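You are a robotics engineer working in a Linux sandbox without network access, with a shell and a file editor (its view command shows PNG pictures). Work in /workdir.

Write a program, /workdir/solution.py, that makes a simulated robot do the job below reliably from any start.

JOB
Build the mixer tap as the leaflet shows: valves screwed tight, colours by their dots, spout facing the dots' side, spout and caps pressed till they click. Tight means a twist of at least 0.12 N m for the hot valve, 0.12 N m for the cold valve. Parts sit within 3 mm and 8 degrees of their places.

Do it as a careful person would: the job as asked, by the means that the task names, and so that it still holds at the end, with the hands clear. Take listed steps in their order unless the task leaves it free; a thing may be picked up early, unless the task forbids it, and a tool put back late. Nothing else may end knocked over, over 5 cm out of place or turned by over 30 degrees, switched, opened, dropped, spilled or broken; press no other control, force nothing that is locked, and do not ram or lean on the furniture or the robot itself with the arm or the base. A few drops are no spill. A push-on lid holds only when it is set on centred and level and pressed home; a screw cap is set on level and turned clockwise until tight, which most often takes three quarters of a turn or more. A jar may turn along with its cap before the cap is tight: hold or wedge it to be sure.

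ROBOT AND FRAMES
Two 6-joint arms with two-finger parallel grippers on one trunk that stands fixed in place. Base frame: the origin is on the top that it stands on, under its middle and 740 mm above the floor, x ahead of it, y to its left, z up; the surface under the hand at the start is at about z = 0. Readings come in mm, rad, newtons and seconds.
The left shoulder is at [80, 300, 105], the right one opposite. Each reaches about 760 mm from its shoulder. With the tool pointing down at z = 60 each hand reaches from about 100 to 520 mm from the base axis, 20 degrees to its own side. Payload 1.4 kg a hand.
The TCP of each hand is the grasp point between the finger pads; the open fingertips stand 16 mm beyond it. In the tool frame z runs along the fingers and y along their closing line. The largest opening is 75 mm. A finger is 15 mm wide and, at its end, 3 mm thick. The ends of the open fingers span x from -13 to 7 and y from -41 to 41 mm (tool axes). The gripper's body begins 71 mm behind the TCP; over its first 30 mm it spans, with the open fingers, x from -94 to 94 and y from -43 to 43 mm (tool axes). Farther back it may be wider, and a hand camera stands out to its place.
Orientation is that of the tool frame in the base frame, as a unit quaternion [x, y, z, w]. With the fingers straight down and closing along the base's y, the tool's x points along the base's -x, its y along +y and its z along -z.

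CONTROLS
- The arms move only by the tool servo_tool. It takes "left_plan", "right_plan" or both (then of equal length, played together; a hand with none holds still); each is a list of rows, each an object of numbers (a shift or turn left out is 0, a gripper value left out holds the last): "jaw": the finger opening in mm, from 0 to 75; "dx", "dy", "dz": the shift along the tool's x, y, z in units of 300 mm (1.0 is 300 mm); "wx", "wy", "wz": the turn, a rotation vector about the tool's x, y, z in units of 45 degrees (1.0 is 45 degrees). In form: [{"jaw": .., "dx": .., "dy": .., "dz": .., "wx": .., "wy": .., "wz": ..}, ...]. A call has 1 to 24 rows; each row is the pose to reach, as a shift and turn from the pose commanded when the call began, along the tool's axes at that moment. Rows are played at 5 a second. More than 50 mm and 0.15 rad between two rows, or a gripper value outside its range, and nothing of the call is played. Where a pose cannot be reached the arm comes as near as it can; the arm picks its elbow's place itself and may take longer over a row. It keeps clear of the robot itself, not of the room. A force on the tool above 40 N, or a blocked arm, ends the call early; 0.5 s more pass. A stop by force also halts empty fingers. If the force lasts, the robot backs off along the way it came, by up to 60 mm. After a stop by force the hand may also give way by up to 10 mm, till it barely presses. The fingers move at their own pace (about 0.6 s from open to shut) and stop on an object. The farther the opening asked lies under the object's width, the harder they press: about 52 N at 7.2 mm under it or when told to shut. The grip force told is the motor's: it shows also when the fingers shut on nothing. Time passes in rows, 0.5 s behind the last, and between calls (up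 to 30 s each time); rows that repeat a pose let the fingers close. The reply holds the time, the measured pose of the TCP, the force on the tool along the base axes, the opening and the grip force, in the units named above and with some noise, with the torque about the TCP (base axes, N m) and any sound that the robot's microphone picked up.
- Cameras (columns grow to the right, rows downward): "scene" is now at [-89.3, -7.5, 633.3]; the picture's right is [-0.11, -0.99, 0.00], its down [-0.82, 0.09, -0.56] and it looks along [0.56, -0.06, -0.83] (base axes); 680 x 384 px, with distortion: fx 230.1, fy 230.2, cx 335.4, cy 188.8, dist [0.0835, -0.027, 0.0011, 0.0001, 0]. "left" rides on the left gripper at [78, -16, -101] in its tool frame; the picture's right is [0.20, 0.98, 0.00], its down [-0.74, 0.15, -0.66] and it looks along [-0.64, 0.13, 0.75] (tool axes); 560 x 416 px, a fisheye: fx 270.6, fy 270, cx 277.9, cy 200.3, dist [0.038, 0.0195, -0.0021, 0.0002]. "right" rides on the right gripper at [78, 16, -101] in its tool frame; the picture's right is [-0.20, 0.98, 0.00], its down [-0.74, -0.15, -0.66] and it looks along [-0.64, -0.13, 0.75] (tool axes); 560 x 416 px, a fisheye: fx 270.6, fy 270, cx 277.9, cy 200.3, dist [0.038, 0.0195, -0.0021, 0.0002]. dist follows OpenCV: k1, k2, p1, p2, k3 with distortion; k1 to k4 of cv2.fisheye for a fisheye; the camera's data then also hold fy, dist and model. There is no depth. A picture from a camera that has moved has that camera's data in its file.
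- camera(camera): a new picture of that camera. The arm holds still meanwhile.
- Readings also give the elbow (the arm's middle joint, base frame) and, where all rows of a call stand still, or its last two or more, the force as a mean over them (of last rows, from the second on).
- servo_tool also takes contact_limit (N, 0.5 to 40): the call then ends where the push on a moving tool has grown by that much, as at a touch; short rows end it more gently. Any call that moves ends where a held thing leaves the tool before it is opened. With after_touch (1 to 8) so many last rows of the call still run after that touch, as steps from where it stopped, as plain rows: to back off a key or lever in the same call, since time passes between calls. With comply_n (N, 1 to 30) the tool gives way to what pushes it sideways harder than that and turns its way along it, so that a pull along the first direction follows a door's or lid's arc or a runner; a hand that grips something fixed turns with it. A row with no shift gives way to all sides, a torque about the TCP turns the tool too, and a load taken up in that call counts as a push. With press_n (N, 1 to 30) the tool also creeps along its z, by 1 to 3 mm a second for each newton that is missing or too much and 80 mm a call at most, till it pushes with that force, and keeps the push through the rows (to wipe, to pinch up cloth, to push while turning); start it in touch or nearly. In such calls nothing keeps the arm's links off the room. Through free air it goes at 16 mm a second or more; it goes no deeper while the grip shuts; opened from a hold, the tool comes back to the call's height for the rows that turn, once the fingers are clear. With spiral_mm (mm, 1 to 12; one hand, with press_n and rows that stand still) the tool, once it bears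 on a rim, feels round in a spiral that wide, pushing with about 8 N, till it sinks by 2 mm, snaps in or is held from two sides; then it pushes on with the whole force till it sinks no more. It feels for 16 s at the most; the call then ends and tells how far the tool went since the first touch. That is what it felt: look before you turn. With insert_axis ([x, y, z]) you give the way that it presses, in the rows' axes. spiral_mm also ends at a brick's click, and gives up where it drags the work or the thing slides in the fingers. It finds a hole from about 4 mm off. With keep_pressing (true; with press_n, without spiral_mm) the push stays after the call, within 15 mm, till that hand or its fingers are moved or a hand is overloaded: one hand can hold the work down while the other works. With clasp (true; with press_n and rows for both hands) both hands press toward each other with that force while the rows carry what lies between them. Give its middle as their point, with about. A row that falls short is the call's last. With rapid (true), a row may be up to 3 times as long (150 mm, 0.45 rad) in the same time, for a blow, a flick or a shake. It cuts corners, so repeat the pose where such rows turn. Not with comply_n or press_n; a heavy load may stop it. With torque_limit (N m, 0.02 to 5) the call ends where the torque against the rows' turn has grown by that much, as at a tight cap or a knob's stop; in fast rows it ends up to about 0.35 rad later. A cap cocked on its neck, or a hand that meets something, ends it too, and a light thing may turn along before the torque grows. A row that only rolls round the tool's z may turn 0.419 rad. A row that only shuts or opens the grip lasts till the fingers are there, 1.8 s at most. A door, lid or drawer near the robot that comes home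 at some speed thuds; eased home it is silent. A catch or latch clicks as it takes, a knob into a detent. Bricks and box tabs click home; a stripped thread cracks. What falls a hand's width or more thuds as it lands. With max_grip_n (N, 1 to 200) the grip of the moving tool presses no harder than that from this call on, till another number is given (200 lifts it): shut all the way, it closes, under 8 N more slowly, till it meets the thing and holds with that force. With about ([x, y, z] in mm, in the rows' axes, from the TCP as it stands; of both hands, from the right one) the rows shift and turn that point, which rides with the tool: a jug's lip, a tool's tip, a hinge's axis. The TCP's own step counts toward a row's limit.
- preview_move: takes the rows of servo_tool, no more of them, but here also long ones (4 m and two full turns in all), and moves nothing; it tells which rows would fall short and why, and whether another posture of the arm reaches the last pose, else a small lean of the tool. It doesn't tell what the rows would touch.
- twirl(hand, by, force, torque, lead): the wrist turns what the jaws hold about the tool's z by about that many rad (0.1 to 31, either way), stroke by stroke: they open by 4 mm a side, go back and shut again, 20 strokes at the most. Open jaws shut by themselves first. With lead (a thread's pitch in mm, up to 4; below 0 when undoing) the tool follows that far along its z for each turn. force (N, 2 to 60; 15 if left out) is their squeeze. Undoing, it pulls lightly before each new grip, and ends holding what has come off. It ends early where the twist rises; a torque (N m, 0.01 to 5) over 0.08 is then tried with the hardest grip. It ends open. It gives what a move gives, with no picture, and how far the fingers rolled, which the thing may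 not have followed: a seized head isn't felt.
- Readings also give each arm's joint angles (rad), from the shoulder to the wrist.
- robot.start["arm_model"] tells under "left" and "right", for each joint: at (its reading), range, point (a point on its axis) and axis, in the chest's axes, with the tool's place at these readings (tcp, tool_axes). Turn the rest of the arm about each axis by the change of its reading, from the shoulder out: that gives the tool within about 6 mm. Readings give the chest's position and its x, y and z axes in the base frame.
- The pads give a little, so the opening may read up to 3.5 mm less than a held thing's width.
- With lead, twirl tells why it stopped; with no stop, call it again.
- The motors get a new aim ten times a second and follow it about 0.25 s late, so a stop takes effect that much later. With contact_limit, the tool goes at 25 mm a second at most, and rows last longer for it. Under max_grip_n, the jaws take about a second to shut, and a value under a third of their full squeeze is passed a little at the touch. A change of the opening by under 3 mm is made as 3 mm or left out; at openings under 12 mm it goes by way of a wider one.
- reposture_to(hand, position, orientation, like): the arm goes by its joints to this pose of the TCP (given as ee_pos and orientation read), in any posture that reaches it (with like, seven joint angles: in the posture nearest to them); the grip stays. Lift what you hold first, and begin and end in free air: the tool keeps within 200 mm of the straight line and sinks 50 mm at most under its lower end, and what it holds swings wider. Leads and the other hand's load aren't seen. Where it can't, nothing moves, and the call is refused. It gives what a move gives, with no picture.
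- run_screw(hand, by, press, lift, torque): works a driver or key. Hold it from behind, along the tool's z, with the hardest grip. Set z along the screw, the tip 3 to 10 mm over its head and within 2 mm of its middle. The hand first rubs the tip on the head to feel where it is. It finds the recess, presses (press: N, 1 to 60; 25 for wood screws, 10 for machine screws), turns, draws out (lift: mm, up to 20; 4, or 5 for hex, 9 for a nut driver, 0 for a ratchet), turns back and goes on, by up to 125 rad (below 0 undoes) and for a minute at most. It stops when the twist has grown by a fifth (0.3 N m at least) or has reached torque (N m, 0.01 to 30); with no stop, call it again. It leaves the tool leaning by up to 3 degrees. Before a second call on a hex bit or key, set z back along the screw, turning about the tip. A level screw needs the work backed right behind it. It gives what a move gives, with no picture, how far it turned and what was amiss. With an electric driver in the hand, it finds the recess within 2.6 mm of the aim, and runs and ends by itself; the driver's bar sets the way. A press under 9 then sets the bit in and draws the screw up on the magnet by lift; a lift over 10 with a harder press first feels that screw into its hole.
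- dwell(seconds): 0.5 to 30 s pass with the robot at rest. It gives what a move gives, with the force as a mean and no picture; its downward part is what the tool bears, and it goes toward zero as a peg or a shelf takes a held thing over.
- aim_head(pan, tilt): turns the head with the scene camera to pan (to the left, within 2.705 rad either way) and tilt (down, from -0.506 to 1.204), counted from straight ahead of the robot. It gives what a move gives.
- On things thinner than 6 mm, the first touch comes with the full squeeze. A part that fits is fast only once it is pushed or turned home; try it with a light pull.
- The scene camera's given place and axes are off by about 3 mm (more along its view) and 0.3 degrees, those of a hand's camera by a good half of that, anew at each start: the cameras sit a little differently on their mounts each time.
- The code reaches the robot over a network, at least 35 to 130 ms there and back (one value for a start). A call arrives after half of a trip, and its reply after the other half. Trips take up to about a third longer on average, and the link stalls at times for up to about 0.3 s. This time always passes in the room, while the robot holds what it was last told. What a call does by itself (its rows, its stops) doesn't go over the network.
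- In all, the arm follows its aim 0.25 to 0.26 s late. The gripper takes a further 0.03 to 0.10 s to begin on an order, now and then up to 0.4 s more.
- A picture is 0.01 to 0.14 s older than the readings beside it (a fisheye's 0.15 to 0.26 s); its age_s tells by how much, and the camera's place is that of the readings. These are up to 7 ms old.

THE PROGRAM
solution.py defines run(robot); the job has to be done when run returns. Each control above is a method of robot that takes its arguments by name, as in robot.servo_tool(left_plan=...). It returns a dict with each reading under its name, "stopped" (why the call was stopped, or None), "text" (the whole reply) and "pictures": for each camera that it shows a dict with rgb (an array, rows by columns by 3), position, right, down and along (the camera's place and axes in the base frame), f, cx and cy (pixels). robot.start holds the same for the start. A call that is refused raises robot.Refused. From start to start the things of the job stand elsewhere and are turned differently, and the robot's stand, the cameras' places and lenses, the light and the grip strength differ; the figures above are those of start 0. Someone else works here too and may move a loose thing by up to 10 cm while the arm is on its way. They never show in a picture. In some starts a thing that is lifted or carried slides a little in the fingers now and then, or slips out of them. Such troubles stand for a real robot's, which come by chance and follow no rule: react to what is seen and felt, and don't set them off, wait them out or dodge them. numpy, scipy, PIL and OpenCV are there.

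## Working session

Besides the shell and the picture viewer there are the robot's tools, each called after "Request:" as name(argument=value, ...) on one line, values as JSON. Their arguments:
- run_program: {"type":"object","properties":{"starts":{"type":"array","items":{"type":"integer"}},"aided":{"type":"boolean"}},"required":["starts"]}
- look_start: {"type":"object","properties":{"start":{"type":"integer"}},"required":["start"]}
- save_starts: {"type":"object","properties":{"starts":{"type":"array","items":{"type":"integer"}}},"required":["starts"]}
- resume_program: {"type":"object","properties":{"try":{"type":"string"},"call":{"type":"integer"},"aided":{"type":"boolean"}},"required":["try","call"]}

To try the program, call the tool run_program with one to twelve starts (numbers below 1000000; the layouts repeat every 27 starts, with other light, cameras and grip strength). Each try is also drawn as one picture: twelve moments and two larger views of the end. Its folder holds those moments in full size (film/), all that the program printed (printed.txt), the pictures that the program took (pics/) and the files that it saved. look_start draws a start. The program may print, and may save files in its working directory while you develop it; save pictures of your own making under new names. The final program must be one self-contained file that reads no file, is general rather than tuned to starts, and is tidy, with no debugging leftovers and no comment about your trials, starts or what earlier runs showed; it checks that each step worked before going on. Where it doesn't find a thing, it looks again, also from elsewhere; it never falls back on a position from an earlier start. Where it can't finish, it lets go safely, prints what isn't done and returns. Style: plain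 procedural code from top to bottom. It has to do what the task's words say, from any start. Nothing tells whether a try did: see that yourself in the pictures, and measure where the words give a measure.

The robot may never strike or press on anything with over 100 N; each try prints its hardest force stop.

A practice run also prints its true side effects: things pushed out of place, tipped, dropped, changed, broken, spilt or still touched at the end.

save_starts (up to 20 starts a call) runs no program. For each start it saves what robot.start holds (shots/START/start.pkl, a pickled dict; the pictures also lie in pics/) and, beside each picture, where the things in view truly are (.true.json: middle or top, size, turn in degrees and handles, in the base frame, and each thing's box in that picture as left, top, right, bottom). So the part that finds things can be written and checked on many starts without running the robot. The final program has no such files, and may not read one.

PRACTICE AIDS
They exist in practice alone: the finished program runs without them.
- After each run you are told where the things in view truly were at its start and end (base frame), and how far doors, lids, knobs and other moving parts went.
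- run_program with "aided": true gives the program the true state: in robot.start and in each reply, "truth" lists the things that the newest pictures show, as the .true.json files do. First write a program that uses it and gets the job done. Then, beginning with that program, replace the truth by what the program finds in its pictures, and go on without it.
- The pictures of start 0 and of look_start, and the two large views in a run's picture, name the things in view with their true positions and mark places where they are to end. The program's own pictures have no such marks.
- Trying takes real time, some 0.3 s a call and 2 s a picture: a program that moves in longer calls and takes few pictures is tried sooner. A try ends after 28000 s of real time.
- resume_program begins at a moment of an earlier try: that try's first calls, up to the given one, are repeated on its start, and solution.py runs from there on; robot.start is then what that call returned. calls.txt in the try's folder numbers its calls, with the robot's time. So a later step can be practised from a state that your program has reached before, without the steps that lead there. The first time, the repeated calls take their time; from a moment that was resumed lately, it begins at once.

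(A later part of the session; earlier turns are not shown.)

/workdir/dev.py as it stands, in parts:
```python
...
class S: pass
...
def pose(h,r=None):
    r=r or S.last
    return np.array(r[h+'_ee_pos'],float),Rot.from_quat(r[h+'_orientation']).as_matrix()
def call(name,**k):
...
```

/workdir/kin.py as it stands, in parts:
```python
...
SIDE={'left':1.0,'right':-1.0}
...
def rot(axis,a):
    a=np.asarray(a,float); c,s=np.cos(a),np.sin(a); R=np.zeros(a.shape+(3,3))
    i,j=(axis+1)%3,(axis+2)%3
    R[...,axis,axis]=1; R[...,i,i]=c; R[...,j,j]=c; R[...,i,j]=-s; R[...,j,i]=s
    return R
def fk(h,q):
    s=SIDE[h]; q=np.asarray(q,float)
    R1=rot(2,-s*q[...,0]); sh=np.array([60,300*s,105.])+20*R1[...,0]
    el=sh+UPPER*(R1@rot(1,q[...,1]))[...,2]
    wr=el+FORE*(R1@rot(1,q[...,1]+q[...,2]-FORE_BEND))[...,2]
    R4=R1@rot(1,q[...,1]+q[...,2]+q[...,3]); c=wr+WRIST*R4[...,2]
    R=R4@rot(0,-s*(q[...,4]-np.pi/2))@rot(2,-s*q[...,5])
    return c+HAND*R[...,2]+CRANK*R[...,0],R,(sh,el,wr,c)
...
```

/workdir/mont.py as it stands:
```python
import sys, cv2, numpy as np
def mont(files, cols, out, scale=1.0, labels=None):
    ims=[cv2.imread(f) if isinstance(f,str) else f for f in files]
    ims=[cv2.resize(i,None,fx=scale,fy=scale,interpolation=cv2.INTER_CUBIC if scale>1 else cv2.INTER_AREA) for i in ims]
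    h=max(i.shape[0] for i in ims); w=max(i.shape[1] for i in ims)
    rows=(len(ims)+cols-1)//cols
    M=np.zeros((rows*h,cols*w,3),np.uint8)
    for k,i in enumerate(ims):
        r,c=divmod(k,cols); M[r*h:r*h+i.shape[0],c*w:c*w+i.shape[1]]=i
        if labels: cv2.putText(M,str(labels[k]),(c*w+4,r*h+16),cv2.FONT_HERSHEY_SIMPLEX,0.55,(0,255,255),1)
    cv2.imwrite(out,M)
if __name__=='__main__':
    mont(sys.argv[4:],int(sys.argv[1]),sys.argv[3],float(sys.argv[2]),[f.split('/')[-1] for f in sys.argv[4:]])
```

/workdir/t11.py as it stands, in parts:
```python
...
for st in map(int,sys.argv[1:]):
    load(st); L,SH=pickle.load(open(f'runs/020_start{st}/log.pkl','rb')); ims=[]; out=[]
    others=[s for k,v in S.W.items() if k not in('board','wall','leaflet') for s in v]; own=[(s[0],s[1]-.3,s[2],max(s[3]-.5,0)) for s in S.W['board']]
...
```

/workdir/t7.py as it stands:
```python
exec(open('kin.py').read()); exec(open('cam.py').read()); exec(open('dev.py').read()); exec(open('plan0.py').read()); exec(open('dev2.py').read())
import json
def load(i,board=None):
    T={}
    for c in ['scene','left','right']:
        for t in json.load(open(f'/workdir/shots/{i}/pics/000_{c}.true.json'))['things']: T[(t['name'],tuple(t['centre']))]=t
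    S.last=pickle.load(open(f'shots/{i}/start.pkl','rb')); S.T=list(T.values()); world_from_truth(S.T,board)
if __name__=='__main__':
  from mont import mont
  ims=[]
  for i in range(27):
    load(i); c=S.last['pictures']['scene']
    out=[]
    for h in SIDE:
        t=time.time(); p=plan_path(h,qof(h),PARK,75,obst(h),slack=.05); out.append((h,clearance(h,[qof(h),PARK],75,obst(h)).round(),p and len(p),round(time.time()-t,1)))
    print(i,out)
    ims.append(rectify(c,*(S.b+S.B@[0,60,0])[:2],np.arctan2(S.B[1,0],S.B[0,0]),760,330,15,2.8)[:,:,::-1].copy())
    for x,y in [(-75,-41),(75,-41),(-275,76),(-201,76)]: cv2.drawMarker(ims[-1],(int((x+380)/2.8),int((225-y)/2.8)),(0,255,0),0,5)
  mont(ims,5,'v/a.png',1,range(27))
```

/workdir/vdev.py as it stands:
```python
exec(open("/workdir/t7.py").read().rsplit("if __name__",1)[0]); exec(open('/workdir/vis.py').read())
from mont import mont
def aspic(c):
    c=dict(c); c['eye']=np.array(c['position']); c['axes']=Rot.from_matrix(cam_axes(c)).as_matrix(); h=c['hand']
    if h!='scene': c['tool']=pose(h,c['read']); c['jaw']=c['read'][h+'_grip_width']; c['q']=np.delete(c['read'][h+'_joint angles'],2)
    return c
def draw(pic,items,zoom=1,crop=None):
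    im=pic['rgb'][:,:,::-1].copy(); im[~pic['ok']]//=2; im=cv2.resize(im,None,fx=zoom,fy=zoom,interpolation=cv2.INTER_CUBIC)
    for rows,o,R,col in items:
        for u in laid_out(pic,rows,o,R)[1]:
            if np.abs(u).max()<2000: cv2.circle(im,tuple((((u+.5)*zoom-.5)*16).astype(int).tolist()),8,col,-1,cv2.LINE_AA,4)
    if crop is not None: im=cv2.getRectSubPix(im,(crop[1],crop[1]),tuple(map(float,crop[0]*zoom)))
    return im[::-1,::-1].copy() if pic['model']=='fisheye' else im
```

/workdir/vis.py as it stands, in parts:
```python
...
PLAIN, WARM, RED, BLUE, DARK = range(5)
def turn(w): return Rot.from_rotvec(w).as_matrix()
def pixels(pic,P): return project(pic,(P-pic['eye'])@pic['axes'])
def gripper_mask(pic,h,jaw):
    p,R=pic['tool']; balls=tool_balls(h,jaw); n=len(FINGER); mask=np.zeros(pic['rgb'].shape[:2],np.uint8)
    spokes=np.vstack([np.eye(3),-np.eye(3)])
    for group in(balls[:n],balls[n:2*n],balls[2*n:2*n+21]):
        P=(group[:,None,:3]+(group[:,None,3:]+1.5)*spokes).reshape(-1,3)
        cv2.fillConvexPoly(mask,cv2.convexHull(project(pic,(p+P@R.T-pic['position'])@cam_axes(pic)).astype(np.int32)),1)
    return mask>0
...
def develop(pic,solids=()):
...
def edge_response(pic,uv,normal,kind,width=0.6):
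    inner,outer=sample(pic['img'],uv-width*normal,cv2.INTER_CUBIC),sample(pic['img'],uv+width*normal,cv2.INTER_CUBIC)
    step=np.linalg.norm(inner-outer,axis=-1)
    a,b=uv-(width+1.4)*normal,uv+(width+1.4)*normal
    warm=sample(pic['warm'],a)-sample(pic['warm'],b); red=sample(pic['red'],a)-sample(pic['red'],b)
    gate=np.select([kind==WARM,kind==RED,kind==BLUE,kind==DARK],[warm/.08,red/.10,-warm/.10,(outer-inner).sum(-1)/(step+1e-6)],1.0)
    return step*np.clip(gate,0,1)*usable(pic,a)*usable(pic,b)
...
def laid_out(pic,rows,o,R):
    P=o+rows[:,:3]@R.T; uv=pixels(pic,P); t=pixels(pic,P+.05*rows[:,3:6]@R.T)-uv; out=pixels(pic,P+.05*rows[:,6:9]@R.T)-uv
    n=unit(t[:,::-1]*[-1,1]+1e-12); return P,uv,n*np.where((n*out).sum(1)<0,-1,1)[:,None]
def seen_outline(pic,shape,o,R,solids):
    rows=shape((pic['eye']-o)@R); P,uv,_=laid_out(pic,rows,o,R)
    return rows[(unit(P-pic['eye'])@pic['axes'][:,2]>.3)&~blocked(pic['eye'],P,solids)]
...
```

```bash
cd /workdir && cat > t12.py <<'E'
exec(open('vdev.py').read())
from scipy.optimize import least_squares
import sys
def gravity(h,q):
    def com(q):
        p,R,(sh,el,wr,c)=fk(h,q); return (1.47*(sh+el)/2+.98*(el+wr)/2+.47*(wr+c)/2+.4*c+.8*(p+R@[-40,0,-110]))[2]*9.81e-3
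    return np.array([(com(q+1e-4*e)-com(q))/1e-4 for e in np.eye(6)])
def campose(h,q,x,mode,v):
    s=SIDE[h]; p0,R0,_=fk(h,q); dq=x[:6]/100
    if 'g' in mode: dq=dq+x[18:24]/100*v['g']
    if 'k' in mode: dq=dq+x[24:30]/100*np.tanh(v['g']/.03)
    if 'd' in mode: dq=dq+x[24:30]/100*v['dir']
    if 's' in mode: dq=dq+x[24:30]/100*(q-[0,0,1.7,1,1.57,0])
    p,R,_=fk(h,q+dq); cp=R0.T@(v['eye']-p0); cR=R0.T@v['axes']
    if 'b' in mode: p=p+x[12:15]
    if 't' in mode: p=p+R@x[15:18]
    return p+R@(cp+x[6:9]),R@turn(x[9:12]/1000)@cR
def solve(st,mode,verbose=False):
    b,B,out=pickle.load(open(f'fit{st}.pkl','rb'))
    for i,(v,f) in enumerate(out): v['dir']=np.sign(v['q']-out[i-1][0]['q'])
    V=[(v,f) for v,f in out if f['share']>.62 and f['support']>150]
    for v,f in V:
        v['g']=gravity(v['hand'],v['q']); v['rel']=(f['R'].T@(v['eye']-f['o']),f['R'].T@v['axes'])
    def errs(x):
        o=b+[x[0],x[1],0]; Bm=rot(2,x[2]/100)@B; E=[]
        for v,f in V:
            e,A=campose(v['hand'],v['q'],x[3:33] if v['hand']=='left' else x[33:],mode,v); Am=Bm@v['rel'][1]; em=o+Bm@v['rel'][0]
            tip=v['axes'].T@(v['tool'][0]-v['eye'])
            E.append(np.r_[em+Am@tip-e-A@tip,Rot.from_matrix(Am@A.T).as_rotvec()*180/np.pi])
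        return np.array(E)
    sig=np.r_[.3,.3,.1,np.tile(np.r_[[5]*6,[1.5]*3,[3]*3,[15]*3,[15]*3,[1]*6,[3]*6],2)]
    s=least_squares(lambda x:np.r_[(errs(x)/[.7,.7,.7,.2,.2,.2]).ravel(),x/sig],np.zeros(63),loss='soft_l1'); x=s.x
    E=errs(x); print(st,mode,len(V),round(s.cost),'rms',np.sqrt((E**2).mean(0)).round(2),'med',np.median(np.abs(E),0).round(2))
    if verbose:
        print('  board',x[:3])
        for y in(x[3:33],x[33:]): print('  dq deg',np.degrees(y[:6]/100).round(1),'cam',y[6:12].round(1),'g',np.degrees(y[18:24]/100).round(2) if 'g' in mode else '','s',y[24:].round(1) if set('skd')&set(mode) else '','bt',y[12:18].round(1))
    return V,E
if __name__=='__main__':
  for st in(22,8,12,25):
    for mode in('','b','t','bt','bg','bk','bd'): solve(st,mode,mode=='bt')
E
python3 t12.py
```

```text
22  25 196 rms [1.95 2.26 2.71 0.46 0.29 0.25] med [0.81 0.43 0.79 0.13 0.21 0.13]
22 b 25 123 rms [1.06 2.02 2.16 0.44 0.29 0.23] med [0.76 0.42 0.55 0.12 0.17 0.13]
22 t 25 188 rms [1.94 2.24 2.75 0.46 0.29 0.25] med [0.76 0.4  0.81 0.13 0.21 0.13]
22 bt 25 119 rms [1.08 1.99 2.15 0.44 0.29 0.23] med [0.82 0.33 0.51 0.13 0.17 0.13]
  board [-0.01  0.    0.  ]
  dq deg [ 0.2 -0.1  0.1  3.6  1.8 -2.7] cam [-0.   0.   0.  -0.9 -0.8  0.1] g  s  bt [16.4 -7.3 -1.1 -0.4  1.8  1.8]
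  dq deg [ 0.9  0.1  1.1  1.   3.  -2. ] cam [ 0.   0.  -0.   3.4 -0.8 -0.1] g  s  bt [ 8.3  2.4 -0.   1.8  2.4 -4.8]
22 bg 25 120 rms [1.01 2.03 2.24 0.42 0.29 0.22] med [0.7  0.39 0.44 0.17 0.17 0.14]
22 bk 25 121 rms [0.93 2.03 2.13 0.44 0.31 0.22] med [0.62 0.43 0.57 0.13 0.13 0.14]
22 bd 25 118 rms [1.11 1.93 2.16 0.41 0.29 0.19] med [0.71 0.37 0.46 0.1  0.19 0.17]
8  26 170 rms [1.06 1.76 1.45 0.27 0.26 0.19] med [0.63 0.67 0.53 0.23 0.16 0.15]
8 b 26 108 rms [1.06 1.82 1.15 0.27 0.25 0.19] med [0.57 0.6  0.48 0.21 0.15 0.15]
8 t 26 165 rms [1.07 1.79 1.42 0.27 0.26 0.19] med [0.63 0.74 0.49 0.23 0.16 0.16]
8 bt 26 104 rms [1.03 1.84 1.14 0.27 0.25 0.19] med [0.63 0.66 0.42 0.21 0.16 0.16]
  board [ 0.01 -0.   -0.  ]
  dq deg [ 0.2  1.  -1.7 -2.4  2.1 -5. ] cam [ 0.   0.  -0.  -1.1  1.6  0.1] g  s  bt [-19.1   3.   -0.5   3.6   0.5  -3.5]
  dq deg [-0.5  0.2 -1.3 -3.  -2.2 -3.5] cam [-0.   0.  -0.  -0.7 -1.9 -0.2] g  s  bt [-17.9   0.6  -4.4  -1.4   1.6  -1.8]
8 bg 26 94 rms [1.02 1.43 1.   0.25 0.25 0.18] med [0.42 0.44 0.68 0.14 0.14 0.13]
8 bk 26 107 rms [1.13 1.83 1.13 0.27 0.25 0.17] med [0.59 0.6  0.43 0.21 0.12 0.12]
8 bd 26 100 rms [0.95 1.66 1.14 0.29 0.25 0.15] med [0.65 0.46 0.47 0.22 0.14 0.06]
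12  28 193 rms [1.52 2.25 1.67 0.3  0.23 0.17] med [0.65 0.7  0.56 0.17 0.1  0.12]
12 b 28 118 rms [1.03 2.2  1.53 0.28 0.22 0.17] med [0.44 0.4  0.58 0.13 0.11 0.14]
12 t 28 190 rms [1.56 2.28 1.66 0.3  0.23 0.17] med [0.7  0.69 0.61 0.17 0.1  0.12]
12 bt 28 116 rms [1.04 2.23 1.52 0.28 0.22 0.17] med [0.43 0.44 0.61 0.14 0.11 0.14]
  board [ 0. -0.  0.]
  dq deg [-0.7  0.7 -0.3  2.1 -0.6 -4.3] cam [ 0.  -0.  -0.  -0.1  2.   0.2] g  s  bt [ 4.1  5.3  1.4  2.  -1.1 -1.3]
  dq deg [ 0.5 -0.1 -0.3 -3.4  1.8 -0.6] cam [-0.  -0.  -0.  -0.8 -1.3 -0. ] g  s  bt [-14.4   3.4  -1.1  -0.1  -0.3  -3.8]
12 bg 28 101 rms [0.92 1.64 1.34 0.22 0.21 0.18] med [0.5  0.32 0.43 0.13 0.09 0.16]
12 bk 28 117 rms [1.06 2.21 1.52 0.27 0.21 0.17] med [0.48 0.42 0.58 0.13 0.07 0.14]
12 bd 28 111 rms [0.97 2.05 1.59 0.25 0.21 0.17] med [0.55 0.33 0.54 0.14 0.09 0.14]
25  40 178 rms [1.03 0.78 1.22 0.31 0.29 0.21] med [0.53 0.48 0.7  0.21 0.19 0.13]
25 b 40 136 rms [0.9  0.65 1.08 0.31 0.28 0.2 ] med [0.4  0.36 0.64 0.22 0.19 0.13]
25 t 40 171 rms [1.01 0.78 1.21 0.31 0.29 0.21] med [0.55 0.49 0.68 0.21 0.18 0.13]
25 bt 40 128 rms [0.9  0.66 1.06 0.31 0.29 0.2 ] med [0.43 0.35 0.63 0.21 0.19 0.13]
  board [-0.  0.  0.]
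  dq deg [ 0.4 -0.1 -0.1  1.8  2.1  3.7] cam [ 0.   0.  -0.  -1.8 -2.2 -0.1] g  s  bt [ 8.4 -2.2 -5.   3.3  0.7 -4.3]
  dq deg [-0.3  0.4  0.7 -0.3 -0.5 -4. ] cam [ 0.   0.  -0.1  2.2  2.3 -0.1] g  s  bt [ 1.5 -0.3  1.4  3.5  0.9 -6.2]
25 bg 40 123 rms [0.85 0.68 1.04 0.25 0.23 0.21] med [0.42 0.33 0.58 0.18 0.18 0.16]
25 bk 40 128 rms [0.79 0.68 1.12 0.28 0.25 0.21] med [0.41 0.3  0.65 0.23 0.15 0.15]
25 bd 40 125 rms [0.85 0.65 1.01 0.28 0.26 0.19] med [0.53 0.33 0.55 0.18 0.14 0.11]
```

```bash
cd /workdir
cat > t13.py <<'E'
exec(open('vdev.py').read())
from scipy.optimize import least_squares
from scipy.sparse import lil_matrix
names='txh tyh bxh byh bz dx dy dr sx sy sr sz zs ro ri zm rom rim'.split()
g0=np.array([135,55,135,55,0,75,-41,10,123,42,4,15,61.3,19,10.3,61.3,19,11.3])
def model(g,rows):
    txh,tyh,bxh,byh,bz,dx,dy,dr,sx,sy,sr,sz,zs,ro,ri,zm,rom,rim=g; P=rows[:,:3].copy(); N=rows[:,6:9]; k=rows[:,9]; x,y,z=rows[:,:3].T
    w=k==WARM; top=w&(z>14.9); bot=w&(z<.1); ex=w&(np.abs(x)>134.9); ey=w&(np.abs(y)>54.9)
    P[ex,0]=np.sign(x[ex])*np.where(top[ex],txh,bxh); P[ey,1]=np.sign(y[ey])*np.where(top[ey],tyh,byh); P[bot,2]=bz
    d=(k==RED)|(k==BLUE); P[d]=np.c_[np.sign(x[d])*dx,np.full(d.sum(),dy),z[d]]+dr*N[d]
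    s=(k==PLAIN)&(z<20); P[s]=np.c_[np.sign(x[s])*sx,np.sign(y[s])*sy,np.full(s.sum(),sz)]+sr*N[s]
    s=z>50; cx=np.round(x[s]/75)*75; r=np.hypot(x[s]-cx,y[s]); P[s]=np.c_[cx,0*cx,np.where(cx==0,zm,zs)]+np.where(r>15,np.where(cx==0,rom,ro),np.where(cx==0,rim,ri))[:,None]*N[s]
    return P
V=[]
for st in(22,8,12,25):
    load(st); b,B,out=pickle.load(open(f'fit{st}.pkl','rb')); L,SH=pickle.load(open(f'runs/020_start{st}/log.pkl','rb'))
    others=[s for k,v in S.W.items() if k not in('board','wall','leaflet') for s in v]; own=[(s[0],s[1]-.3,s[2],max(s[3]-.5,0)) for s in S.W['board']]
    for c,(v,f) in zip(SH,out):
        if f['share']>.66 and f['support']>190 and np.allclose(c['position'],v['eye']):
            pic=develop(aspic(c),others+own); D=turn(f['x'][3:]); mv=lambda s:(f['o']+D@(s[0]-S.b),s[1],D@s[2],s[3])
            rows=seen_outline(pic,board_outline,f['o'],f['R'],[mv(s) for s in own]+others); V.append([pic,rows,f['o'],f['R']])
print(len(V)); g=g0.copy()
for it,reach in enumerate((2.5,2,1.5,1.5)):
    H=np.eye(18)*.01; r=np.zeros(18); keep=[]; allr=[]
    for v in V:
        pic,rows,o,R=v; rw=rows.copy(); rw[:,:3]=model(g,rows); P,uv,n=laid_out(pic,rw,o,R)
        s=np.arange(-reach,reach+.01,.1); E=edge_response(pic,uv[:,None]+s[:,None]*n[:,None],n[:,None],rows[:,9:]); j=E.argmax(1); off=s[j]
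        w=np.clip((E.max(1)-.04)/.15,0,1)*(j>0)*(j<len(s)-1)/(1+(off/.6)**2)
        G=np.stack([((pixels(pic,P+.05*e)-uv)*n).sum(1)/.05 for e in np.eye(3)],1); J=np.c_[G,np.cross(P-o,G)]
        Jg=np.stack([(G*((model(g+e,rows)-model(g,rows))@R.T)).sum(1) for e in np.eye(18)],1)
        A=np.linalg.inv(J.T@(J*w[:,None])); C=Jg.T@(J*w[:,None]); H+=Jg.T@(Jg*w[:,None])-C@A@C.T; r+=Jg.T@(w*off)-C@A@J.T@(w*off); keep.append((A,C,J.T@(w*off))); allr+=list(np.abs(off[w>0]))
    dg=np.linalg.solve(H,r); g+=dg
    for v,(A,C,rr) in zip(V,keep): dx=A@(rr-C.T@dg); v[2]=v[2]+dx[:3]; v[3]=turn(dx[3:])@v[3]
    print(np.median(allr),dict(zip(names,g.round(2).tolist())))
E
python3 t13.py
```

```text
93
0.29999999999999805 {'txh': 134.58, 'tyh': 54.66, 'bxh': 134.65, 'byh': 54.44, 'bz': -0.03, 'dx': 75.05, 'dy': -40.84, 'dr': 9.88, 'sx': 122.44, 'sy': 41.95, 'sr': 3.88, 'sz': 15.34, 'zs': 61.13, 'ro': 19.06, 'ri': 9.99, 'zm': 61.12, 'rom': 19.05, 'rim': 10.9}
0.20000000000000195 {'txh': 134.49, 'tyh': 54.58, 'bxh': 134.57, 'byh': 54.28, 'bz': -0.05, 'dx': 75.05, 'dy': -40.8, 'dr': 9.86, 'sx': 122.27, 'sy': 41.97, 'sr': 3.85, 'sz': 15.46, 'zs': 61.08, 'ro': 19.07, 'ri': 9.85, 'zm': 61.06, 'rom': 19.05, 'rim': 10.7}
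0.2000000000000015 {'txh': 134.46, 'tyh': 54.57, 'bxh': 134.57, 'byh': 54.23, 'bz': -0.05, 'dx': 75.06, 'dy': -40.79, 'dr': 9.84, 'sx': 122.2, 'sy': 41.99, 'sr': 3.85, 'sz': 15.49, 'zs': 61.08, 'ro': 19.07, 'ri': 9.81, 'zm': 61.06, 'rom': 19.05, 'rim': 10.63}
0.2000000000000015 {'txh': 134.45, 'tyh': 54.57, 'bxh': 134.56, 'byh': 54.2, 'bz': -0.08, 'dx': 75.06, 'dy': -40.78, 'dr': 9.85, 'sx': 122.18, 'sy': 42.01, 'sr': 3.85, 'sz': 15.51, 'zs': 61.08, 'ro': 19.07, 'ri': 9.78, 'zm': 61.05, 'rom': 19.06, 'rim': 10.57}
```

```bash
cd /workdir
cat > /tmp/a.py <<'E'
exec(open('vdev.py').read())
for i in (0,27,1,28,2,29):
    load(i); print(i,S.b.round(),[(t['name'][:3],*map(int,t['centre'][:2])) for t in sorted(S.T,key=lambda t:t['name'])])
E
python3 /tmp/a.py
```

```text
0 [362. 147.   0.] [('col', 562, 321), ('cro', 773, 263), ('cro', 153, 114), ('hot', 514, 249), ('ind', 148, -147), ('ind', 496, 410), ('spo', 295, -69), ('tap', 565, 35), ('val', 269, 278), ('val', 363, 332)]
27 [362. 147.   0.] [('col', 562, 321), ('cro', 773, 263), ('cro', 153, 114), ('hot', 514, 249), ('ind', 148, -147), ('ind', 496, 410), ('spo', 295, -69), ('tap', 565, 35), ('val', 269, 278), ('val', 363, 332)]
1 [256. 112.   0.] [('col', 477, 367), ('cro', 599, 221), ('cro', 175, 197), ('hot', 396, 221), ('ind', -62, -72), ('ind', 525, 437), ('spo', 189, -104), ('tap', 565, -37), ('val', 399, 325), ('val', 303, -82)]
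28 [256. 112.   0.] [('col', 477, 367), ('cro', 599, 221), ('cro', 175, 197), ('hot', 396, 221), ('ind', -62, -72), ('ind', 525, 437), ('spo', 189, -104), ('tap', 565, -37), ('val', 399, 325), ('val', 303, -82)]
2 [327. 183.   0.] [('col', 648, 328), ('cro', 621, 505), ('cro', 152, -65), ('hot', 491, 320), ('ind', 153, 24), ('ind', 429, 450), ('spo', 260, -33), ('tap', 604, 28), ('val', 204, 343), ('val', 393, 363)]
29 [327. 183.   0.] [('col', 648, 328), ('cro', 621, 505), ('cro', 152, -65), ('hot', 491, 320), ('ind', 153, 24), ('ind', 429, 450), ('spo', 260, -33), ('tap', 604, 28), ('val', 204, 343), ('val', 393, 363)]
```

```bash
cd /workdir && mkdir -p src && cat > src/a_kin.py <<'E'
"""Builds the mixer tap: valves, covers, cross handles, caps, spout. Lengths in mm, angles in rad."""
import cv2
import numpy as np
from scipy.optimize import least_squares
from scipy.spatial.transform import Rotation

UP = np.array([0.0, 0.0, 1.0])
FLAT = np.array([1.0, 1.0, 0.0])
SIDE = {"left": 1.0, "right": -1.0}
OTHER = {"left": "right", "right": "left"}

# Per hand: calibration, commanded pose, camera mount and the thing it holds.
ARM = {hand: dict(fix=np.zeros(15), aim=None, mount=None, held=None, load=None) for hand in SIDE}
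# The robot, its newest readings, and what is known of the table.
NOW = {}
WORLD = dict(board=None, fixtures={}, parts=[], board_views=[], pictures=[])


# ------------------------------------------------------------------ geometry

def unit(v):
    v = np.asarray(v, float)
    return v / (np.linalg.norm(v, axis=-1, keepdims=True) + 1e-12)


def length(v):
    return np.linalg.norm(v, axis=-1)


def rot(axis, angle):
    """Rotation matrices about a coordinate axis."""
    angle = np.asarray(angle, float)
    i, j = (axis + 1) % 3, (axis + 2) % 3
    R = np.zeros(angle.shape + (3, 3))
    R[..., axis, axis] = 1
    R[..., i, i] = R[..., j, j] = np.cos(angle)
    R[..., j, i] = np.sin(angle)
    R[..., i, j] = -np.sin(angle)
    return R


def turn(vector):
    return Rotation.from_rotvec(vector).as_matrix()


def turn_vector(R):
    return Rotation.from_matrix(R).as_rotvec()


def turn_onto(a, b):
    """The shortest rotation that takes direction a onto direction b."""
    axis = np.cross(unit(a), unit(b))
    return turn(unit(axis + 1e-9) * np.arctan2(length(axis), unit(a) @ unit(b)))


def yaw_of(R):
    return np.arctan2(R[1, 0] - R[0, 1], R[0, 0] + R[1, 1])


def tilt_of(R):
    return np.arccos(np.clip(R[2, 2], -1, 1))


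def tool_axes(yaw, pitch):
    """Fingers down, then leaned toward the heading yaw by pitch; they close across that heading."""
    return rot(2, yaw) @ rot(1, -np.asarray(pitch)) @ np.diag([-1.0, 1.0, -1.0])


def chain(a, b):
    """Poses are (position, axes). Returns pose b, given in the frame of pose a, in a's outer frame."""
    return a[0] + (a[1] @ b[0][..., None])[..., 0], a[1] @ b[1]


def inverse(a):
    R = np.swapaxes(a[1], -1, -2)
    return -(R @ a[0][..., None])[..., 0], R


def shifted(pose, shift):
    return pose[0] + shift, pose[1]


# ------------------------------------------------------------------ arm kinematics

UPPER, FORE, FORE_BEND, WRIST, HAND, CRANK = 264.0, 252.24, 0.2402, 73.9, 166.4, 43.8
JOINT_LOW = np.array([-2.583, -1.536, 0.035, -1.536, 0.035, -2.059]) + 0.052
JOINT_HIGH = np.array([3.019, 2.059, 3.054, 1.536, 3.107, 2.059]) - 0.052
HOME = np.array([0.0, 0.43, 1.27, np.pi - 1.7, np.pi / 2, 0.0])


def arm_foot(hand):
    return np.array([60.0, 300.0 * SIDE[hand], 0.0])


def forward(hand, q):
    """The tool pose as the motors read it, and the points along the arm."""
    s = SIDE[hand]
    swing = rot(2, -s * q[..., 0])
    shoulder = arm_foot(hand) + 105 * UP + 20 * swing[..., 0]
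    elbow = shoulder + UPPER * (swing @ rot(1, q[..., 1]))[..., 2]
    wrist = elbow + FORE * (swing @ rot(1, q[..., 1] + q[..., 2] - FORE_BEND))[..., 2]
    link = swing @ rot(1, q[..., 1] + q[..., 2] + q[..., 3])
    knuckle = wrist + WRIST * link[..., 2]
    R = link @ rot(0, -s * (q[..., 4] - np.pi / 2)) @ rot(2, -s * q[..., 5])
    return (knuckle + HAND * R[..., 2] + CRANK * R[..., 0], R), (shoulder, elbow, wrist, knuckle, link)


def backward(hand, pose):
    """Joint angles for a pose, and how far the elbow is from being stretched out."""
    s = SIDE[hand]
    p, R = pose
    c = p - HAND * R[..., 2] - CRANK * R[..., 0] - arm_foot(hand) - 105 * UP
    swing = np.arctan2(c[..., 1], c[..., 0])
    M = rot(2, -swing) @ R
    pitch = np.arctan2(M[..., 0, 2], M[..., 2, 2]) % (2 * np.pi)
    out = np.hypot(c[..., 0], c[..., 1]) - 20 - WRIST * np.sin(pitch)
    high = c[..., 2] - WRIST * np.cos(pitch)
    cosine = (out ** 2 + high ** 2 - UPPER ** 2 - FORE ** 2) / (2 * UPPER * FORE)
    bend = np.arccos(np.clip(cosine, -1, 1))
    lift = np.arctan2(out, high) - np.arctan2(FORE * np.sin(bend), UPPER + FORE * np.cos(bend))
    q = [-s * swing, lift, bend + FORE_BEND, pitch - lift - bend - FORE_BEND,
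         np.pi / 2 + s * np.arcsin(np.clip(M[..., 1, 2], -1, 1)), -s * np.arctan2(M[..., 1, 0], M[..., 1, 1])]
    return np.stack(q, -1), np.where(cosine > 1, 1 - cosine, bend / 2) - 0.04


def true_pose(hand, q, fix=None):
    """Where the tool really is at these joint readings. fix: joint offsets, arm shift, camera shift and turn."""
    fix = ARM[hand]["fix"] if fix is None else fix
    return shifted(forward(hand, q + fix[:6])[0], fix[6:9])


def joints_for(hand, pose):
    """Joint readings that put the real tool at a pose, and the room left to the nearest limit."""
    fix = ARM[hand]["fix"]
    q, slack = backward(hand, shifted(pose, -fix[6:9]))
    q = q - fix[:6]
    return q, np.minimum(np.minimum(q - JOINT_LOW, JOINT_HIGH - q).min(-1), np.minimum(slack, (q[..., 2] - FORE_BEND) / 2 - 0.04))


def true_camera(hand, q, fix=None):
    fix = ARM[hand]["fix"] if fix is None else fix
    return chain(chain(true_pose(hand, q, fix), ARM[hand]["mount"]), (fix[9:12], turn(fix[12:15])))


def read_pose(hand):
    return np.array(NOW[hand + "_ee_pos"], float), Rotation.from_quat(NOW[hand + "_orientation"]).as_matrix()


def joints(hand):
    return backward(hand, read_pose(hand))[0]


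def tool_pose(hand):
    return true_pose(hand, joints(hand))


def opening(hand):
    return NOW[hand + "_grip_width"]


E
cat > /tmp/a.py <<'E'
exec(open('src/a_kin.py').read())
import pickle
np.set_printoptions(precision=2,suppress=True,linewidth=160)
for i in range(0,30,3):
    s=pickle.load(open(f'shots/{i}/start.pkl','rb')); NOW.update(s); o=[]
    for h in SIDE:
        c=s['pictures'][h]; m=chain(inverse(read_pose(h)),(c['position'],np.array([c['right'],c['down'],c['along']]).T)); o+=[m[0].round(1),m[1][:,2],c['f'],c['rgb'].shape[:2]]
        assert np.abs(joints(h)-np.delete(s[h+'_joint angles'],2)).max()<.02
    c=s['pictures']['scene']; print(i,*o,c['f'],c['position'],c['model'],s['head pan, tilt'])
E
python3 /tmp/a.py
```

```text
0 [  76.5  -16.7 -101.2] [-0.64  0.14  0.75] 270.6 (416, 560) [  77.8   16.  -100.7] [-0.64 -0.13  0.75] 270.6 (416, 560) 230.1 [-89.3  -7.5 633.3] radial [-0.106, 0.977]
3 [  79.   -16.3 -100.7] [-0.65  0.13  0.75] 270.6 (416, 560) [  77.4   15.9 -100.9] [-0.64 -0.13  0.75] 270.6 (416, 560) 236.1 [-92.7   9.  629.8] radial [0.133, 1.028]
6 [  78.1  -15.8 -101.1] [-0.64  0.13  0.75] 270.6 (416, 560) [  77.8   16.1 -100.9] [-0.64 -0.13  0.75] 270.6 (416, 560) 274.8 [-82.9  12.5 642.8] radial [0.161, 0.852]
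9 [  76.8  -17.  -100.6] [-0.64  0.13  0.75] 270.6 (416, 560) [  77.6   16.3 -100.9] [-0.64 -0.13  0.75] 270.6 (416, 560) 309.1 [-105.8   23.3  621.6] radial [0.407, 1.159]
12 [  76.4  -16.7 -100.7] [-0.64  0.13  0.75] 270.6 (416, 560) [  77.5   15.9 -100.6] [-0.64 -0.13  0.75] 270.6 (416, 560) 300.6 [-87.4 -28.5 642.7] radial [-0.374, 0.852]
15 [  78.8  -16.5 -100.8] [-0.64  0.13  0.76] 270.6 (416, 560) [  77.6   15.7 -100.7] [-0.64 -0.13  0.75] 270.6 (416, 560) 248.9 [-91.6  -7.8 630.9] radial [-0.115, 1.012]
18 [  77.9  -15.  -101.2] [-0.64  0.13  0.76] 270.6 (416, 560) [  77.8   15.8 -100.9] [-0.64 -0.13  0.75] 270.6 (416, 560) 283.1 [-93.6  -2.4 628.4] radial [-0.037, 1.051]
21 [  77.4  -16.7 -100.9] [-0.64  0.13  0.76] 270.6 (416, 560) [  77.3   16.  -101.2] [-0.64 -0.13  0.76] 270.6 (416, 560) 268.4 [-93.2   2.2 628.8] radial [0.031, 1.044]
24 [  78.8  -16.7 -100.7] [-0.64  0.13  0.75] 270.6 (416, 560) [  77.5   15.9 -100.4] [-0.64 -0.13  0.76] 270.6 (416, 560) 243.3 [-116.5   49.1  627.5] radial [0.845, 1.063]
27 [  76.6  -16.4 -101.1] [-0.64  0.13  0.75] 270.6 (416, 560) [  77.3   16.1 -100.9] [-0.64 -0.13  0.75] 270.6 (416, 560) 262.4 [-92.7  20.8 632.6] radial [0.3, 0.988]
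```

```bash
cd /workdir && cat > /tmp/a.py <<'E'
exec(open('src/a_kin.py').read())
import pickle
np.set_printoptions(precision=4,suppress=True,linewidth=160)
for st in (22,8,12):
    L,S=pickle.load(open(f'runs/020_start{st}/log.pkl','rb'))
    for h in SIDE:
        M=[];E=[]
        for c in S:
            if c['hand']!=h: continue
            NOW.update(c['read']); m=chain(inverse(read_pose(h)),(c['position'],np.array([c['right'],c['down'],c['along']]).T)); M.append(np.r_[m[0],turn_vector(m[1])]); E.append(joints(h)-np.delete(NOW[h+'_joint angles'],2))
        print(st,h,np.mean(M,0),np.std(M,0),'q',np.mean(E,0),np.std(E,0).max())
E
python3 /tmp/a.py
```

```text
22 left [  78.5003  -15.58   -101.1786   -0.599    -0.4877    1.3016] [0.2779 0.6188 0.2912 0.001  0.0011 0.0008] q [ 0.0004 -0.0003  0.0005  0.0002  0.0007  0.0008] 0.0019111799866915553
22 right [  77.8696   16.2499 -100.8055   -0.5148   -0.6308    1.6893] [0.251  0.1781 0.1601 0.0015 0.0012 0.001 ] q [-0.0003 -0.0007  0.0014 -0.0004 -0.0003 -0.0005] 0.002294858689651872
8 left [  77.2208  -16.4862 -100.6121   -0.5999   -0.4879    1.304 ] [0.315  0.4381 0.2651 0.0009 0.001  0.0009] q [-0.0002 -0.0003  0.0008  0.0001 -0.     -0.    ] 0.0016974455702250134
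8 right [  77.5867   16.0147 -100.7818   -0.515    -0.6327    1.6897] [0.1359 0.2124 0.191  0.0009 0.001  0.0008] q [-0.0003 -0.0002  0.0003  0.0001 -0.0001 -0.0003] 0.0014458510166791552
12 left [  77.2019  -15.4962 -100.4327   -0.5995   -0.4876    1.3039] [0.5726 0.4674 0.2878 0.0008 0.001  0.0008] q [-0.     -0.0003  0.0005 -0.     -0.0002 -0.0002] 0.0013336304444862023
12 right [  77.6543   16.203  -100.6702   -0.5153   -0.6325    1.6901] [0.2273 0.2476 0.1211 0.0009 0.001  0.0008] q [-0.     -0.0003  0.0002  0.0003  0.     -0.    ] 0.0012651847720035476
```

```bash
cd /workdir && ls && ls src runs
```

```text
T22.pkl
cam.py
dev.py
dev2.py
dev3.py
e1.py
e2.py
e3.py
e4.py
e5.py
e6.py
e7.py
fit12.pkl
fit22.pkl
fit25.pkl
fit8.pkl
kin.py
last.py
lib0.py
mont.py
pics
plan0.py
runs
shots
solution.py
src
start0
t1.py
t10.py
t11.py
t12.py
t13.py
t2.py
t3.py
t4.py
t5.py
t6.py
t7.py
t8.py
t9.py
v
vdev.py
vis.py
runs:
002_start1
004_start0
005_start0
006_start0
007_start0
008_start22
009_start22
010_start22
011_start22
012_start22
013_start22
014_start22
015_start22
016_start22
017_start22
018_start22
019_start22
020_start12
020_start22
020_start25
020_start8

src:
a_kin.py
```

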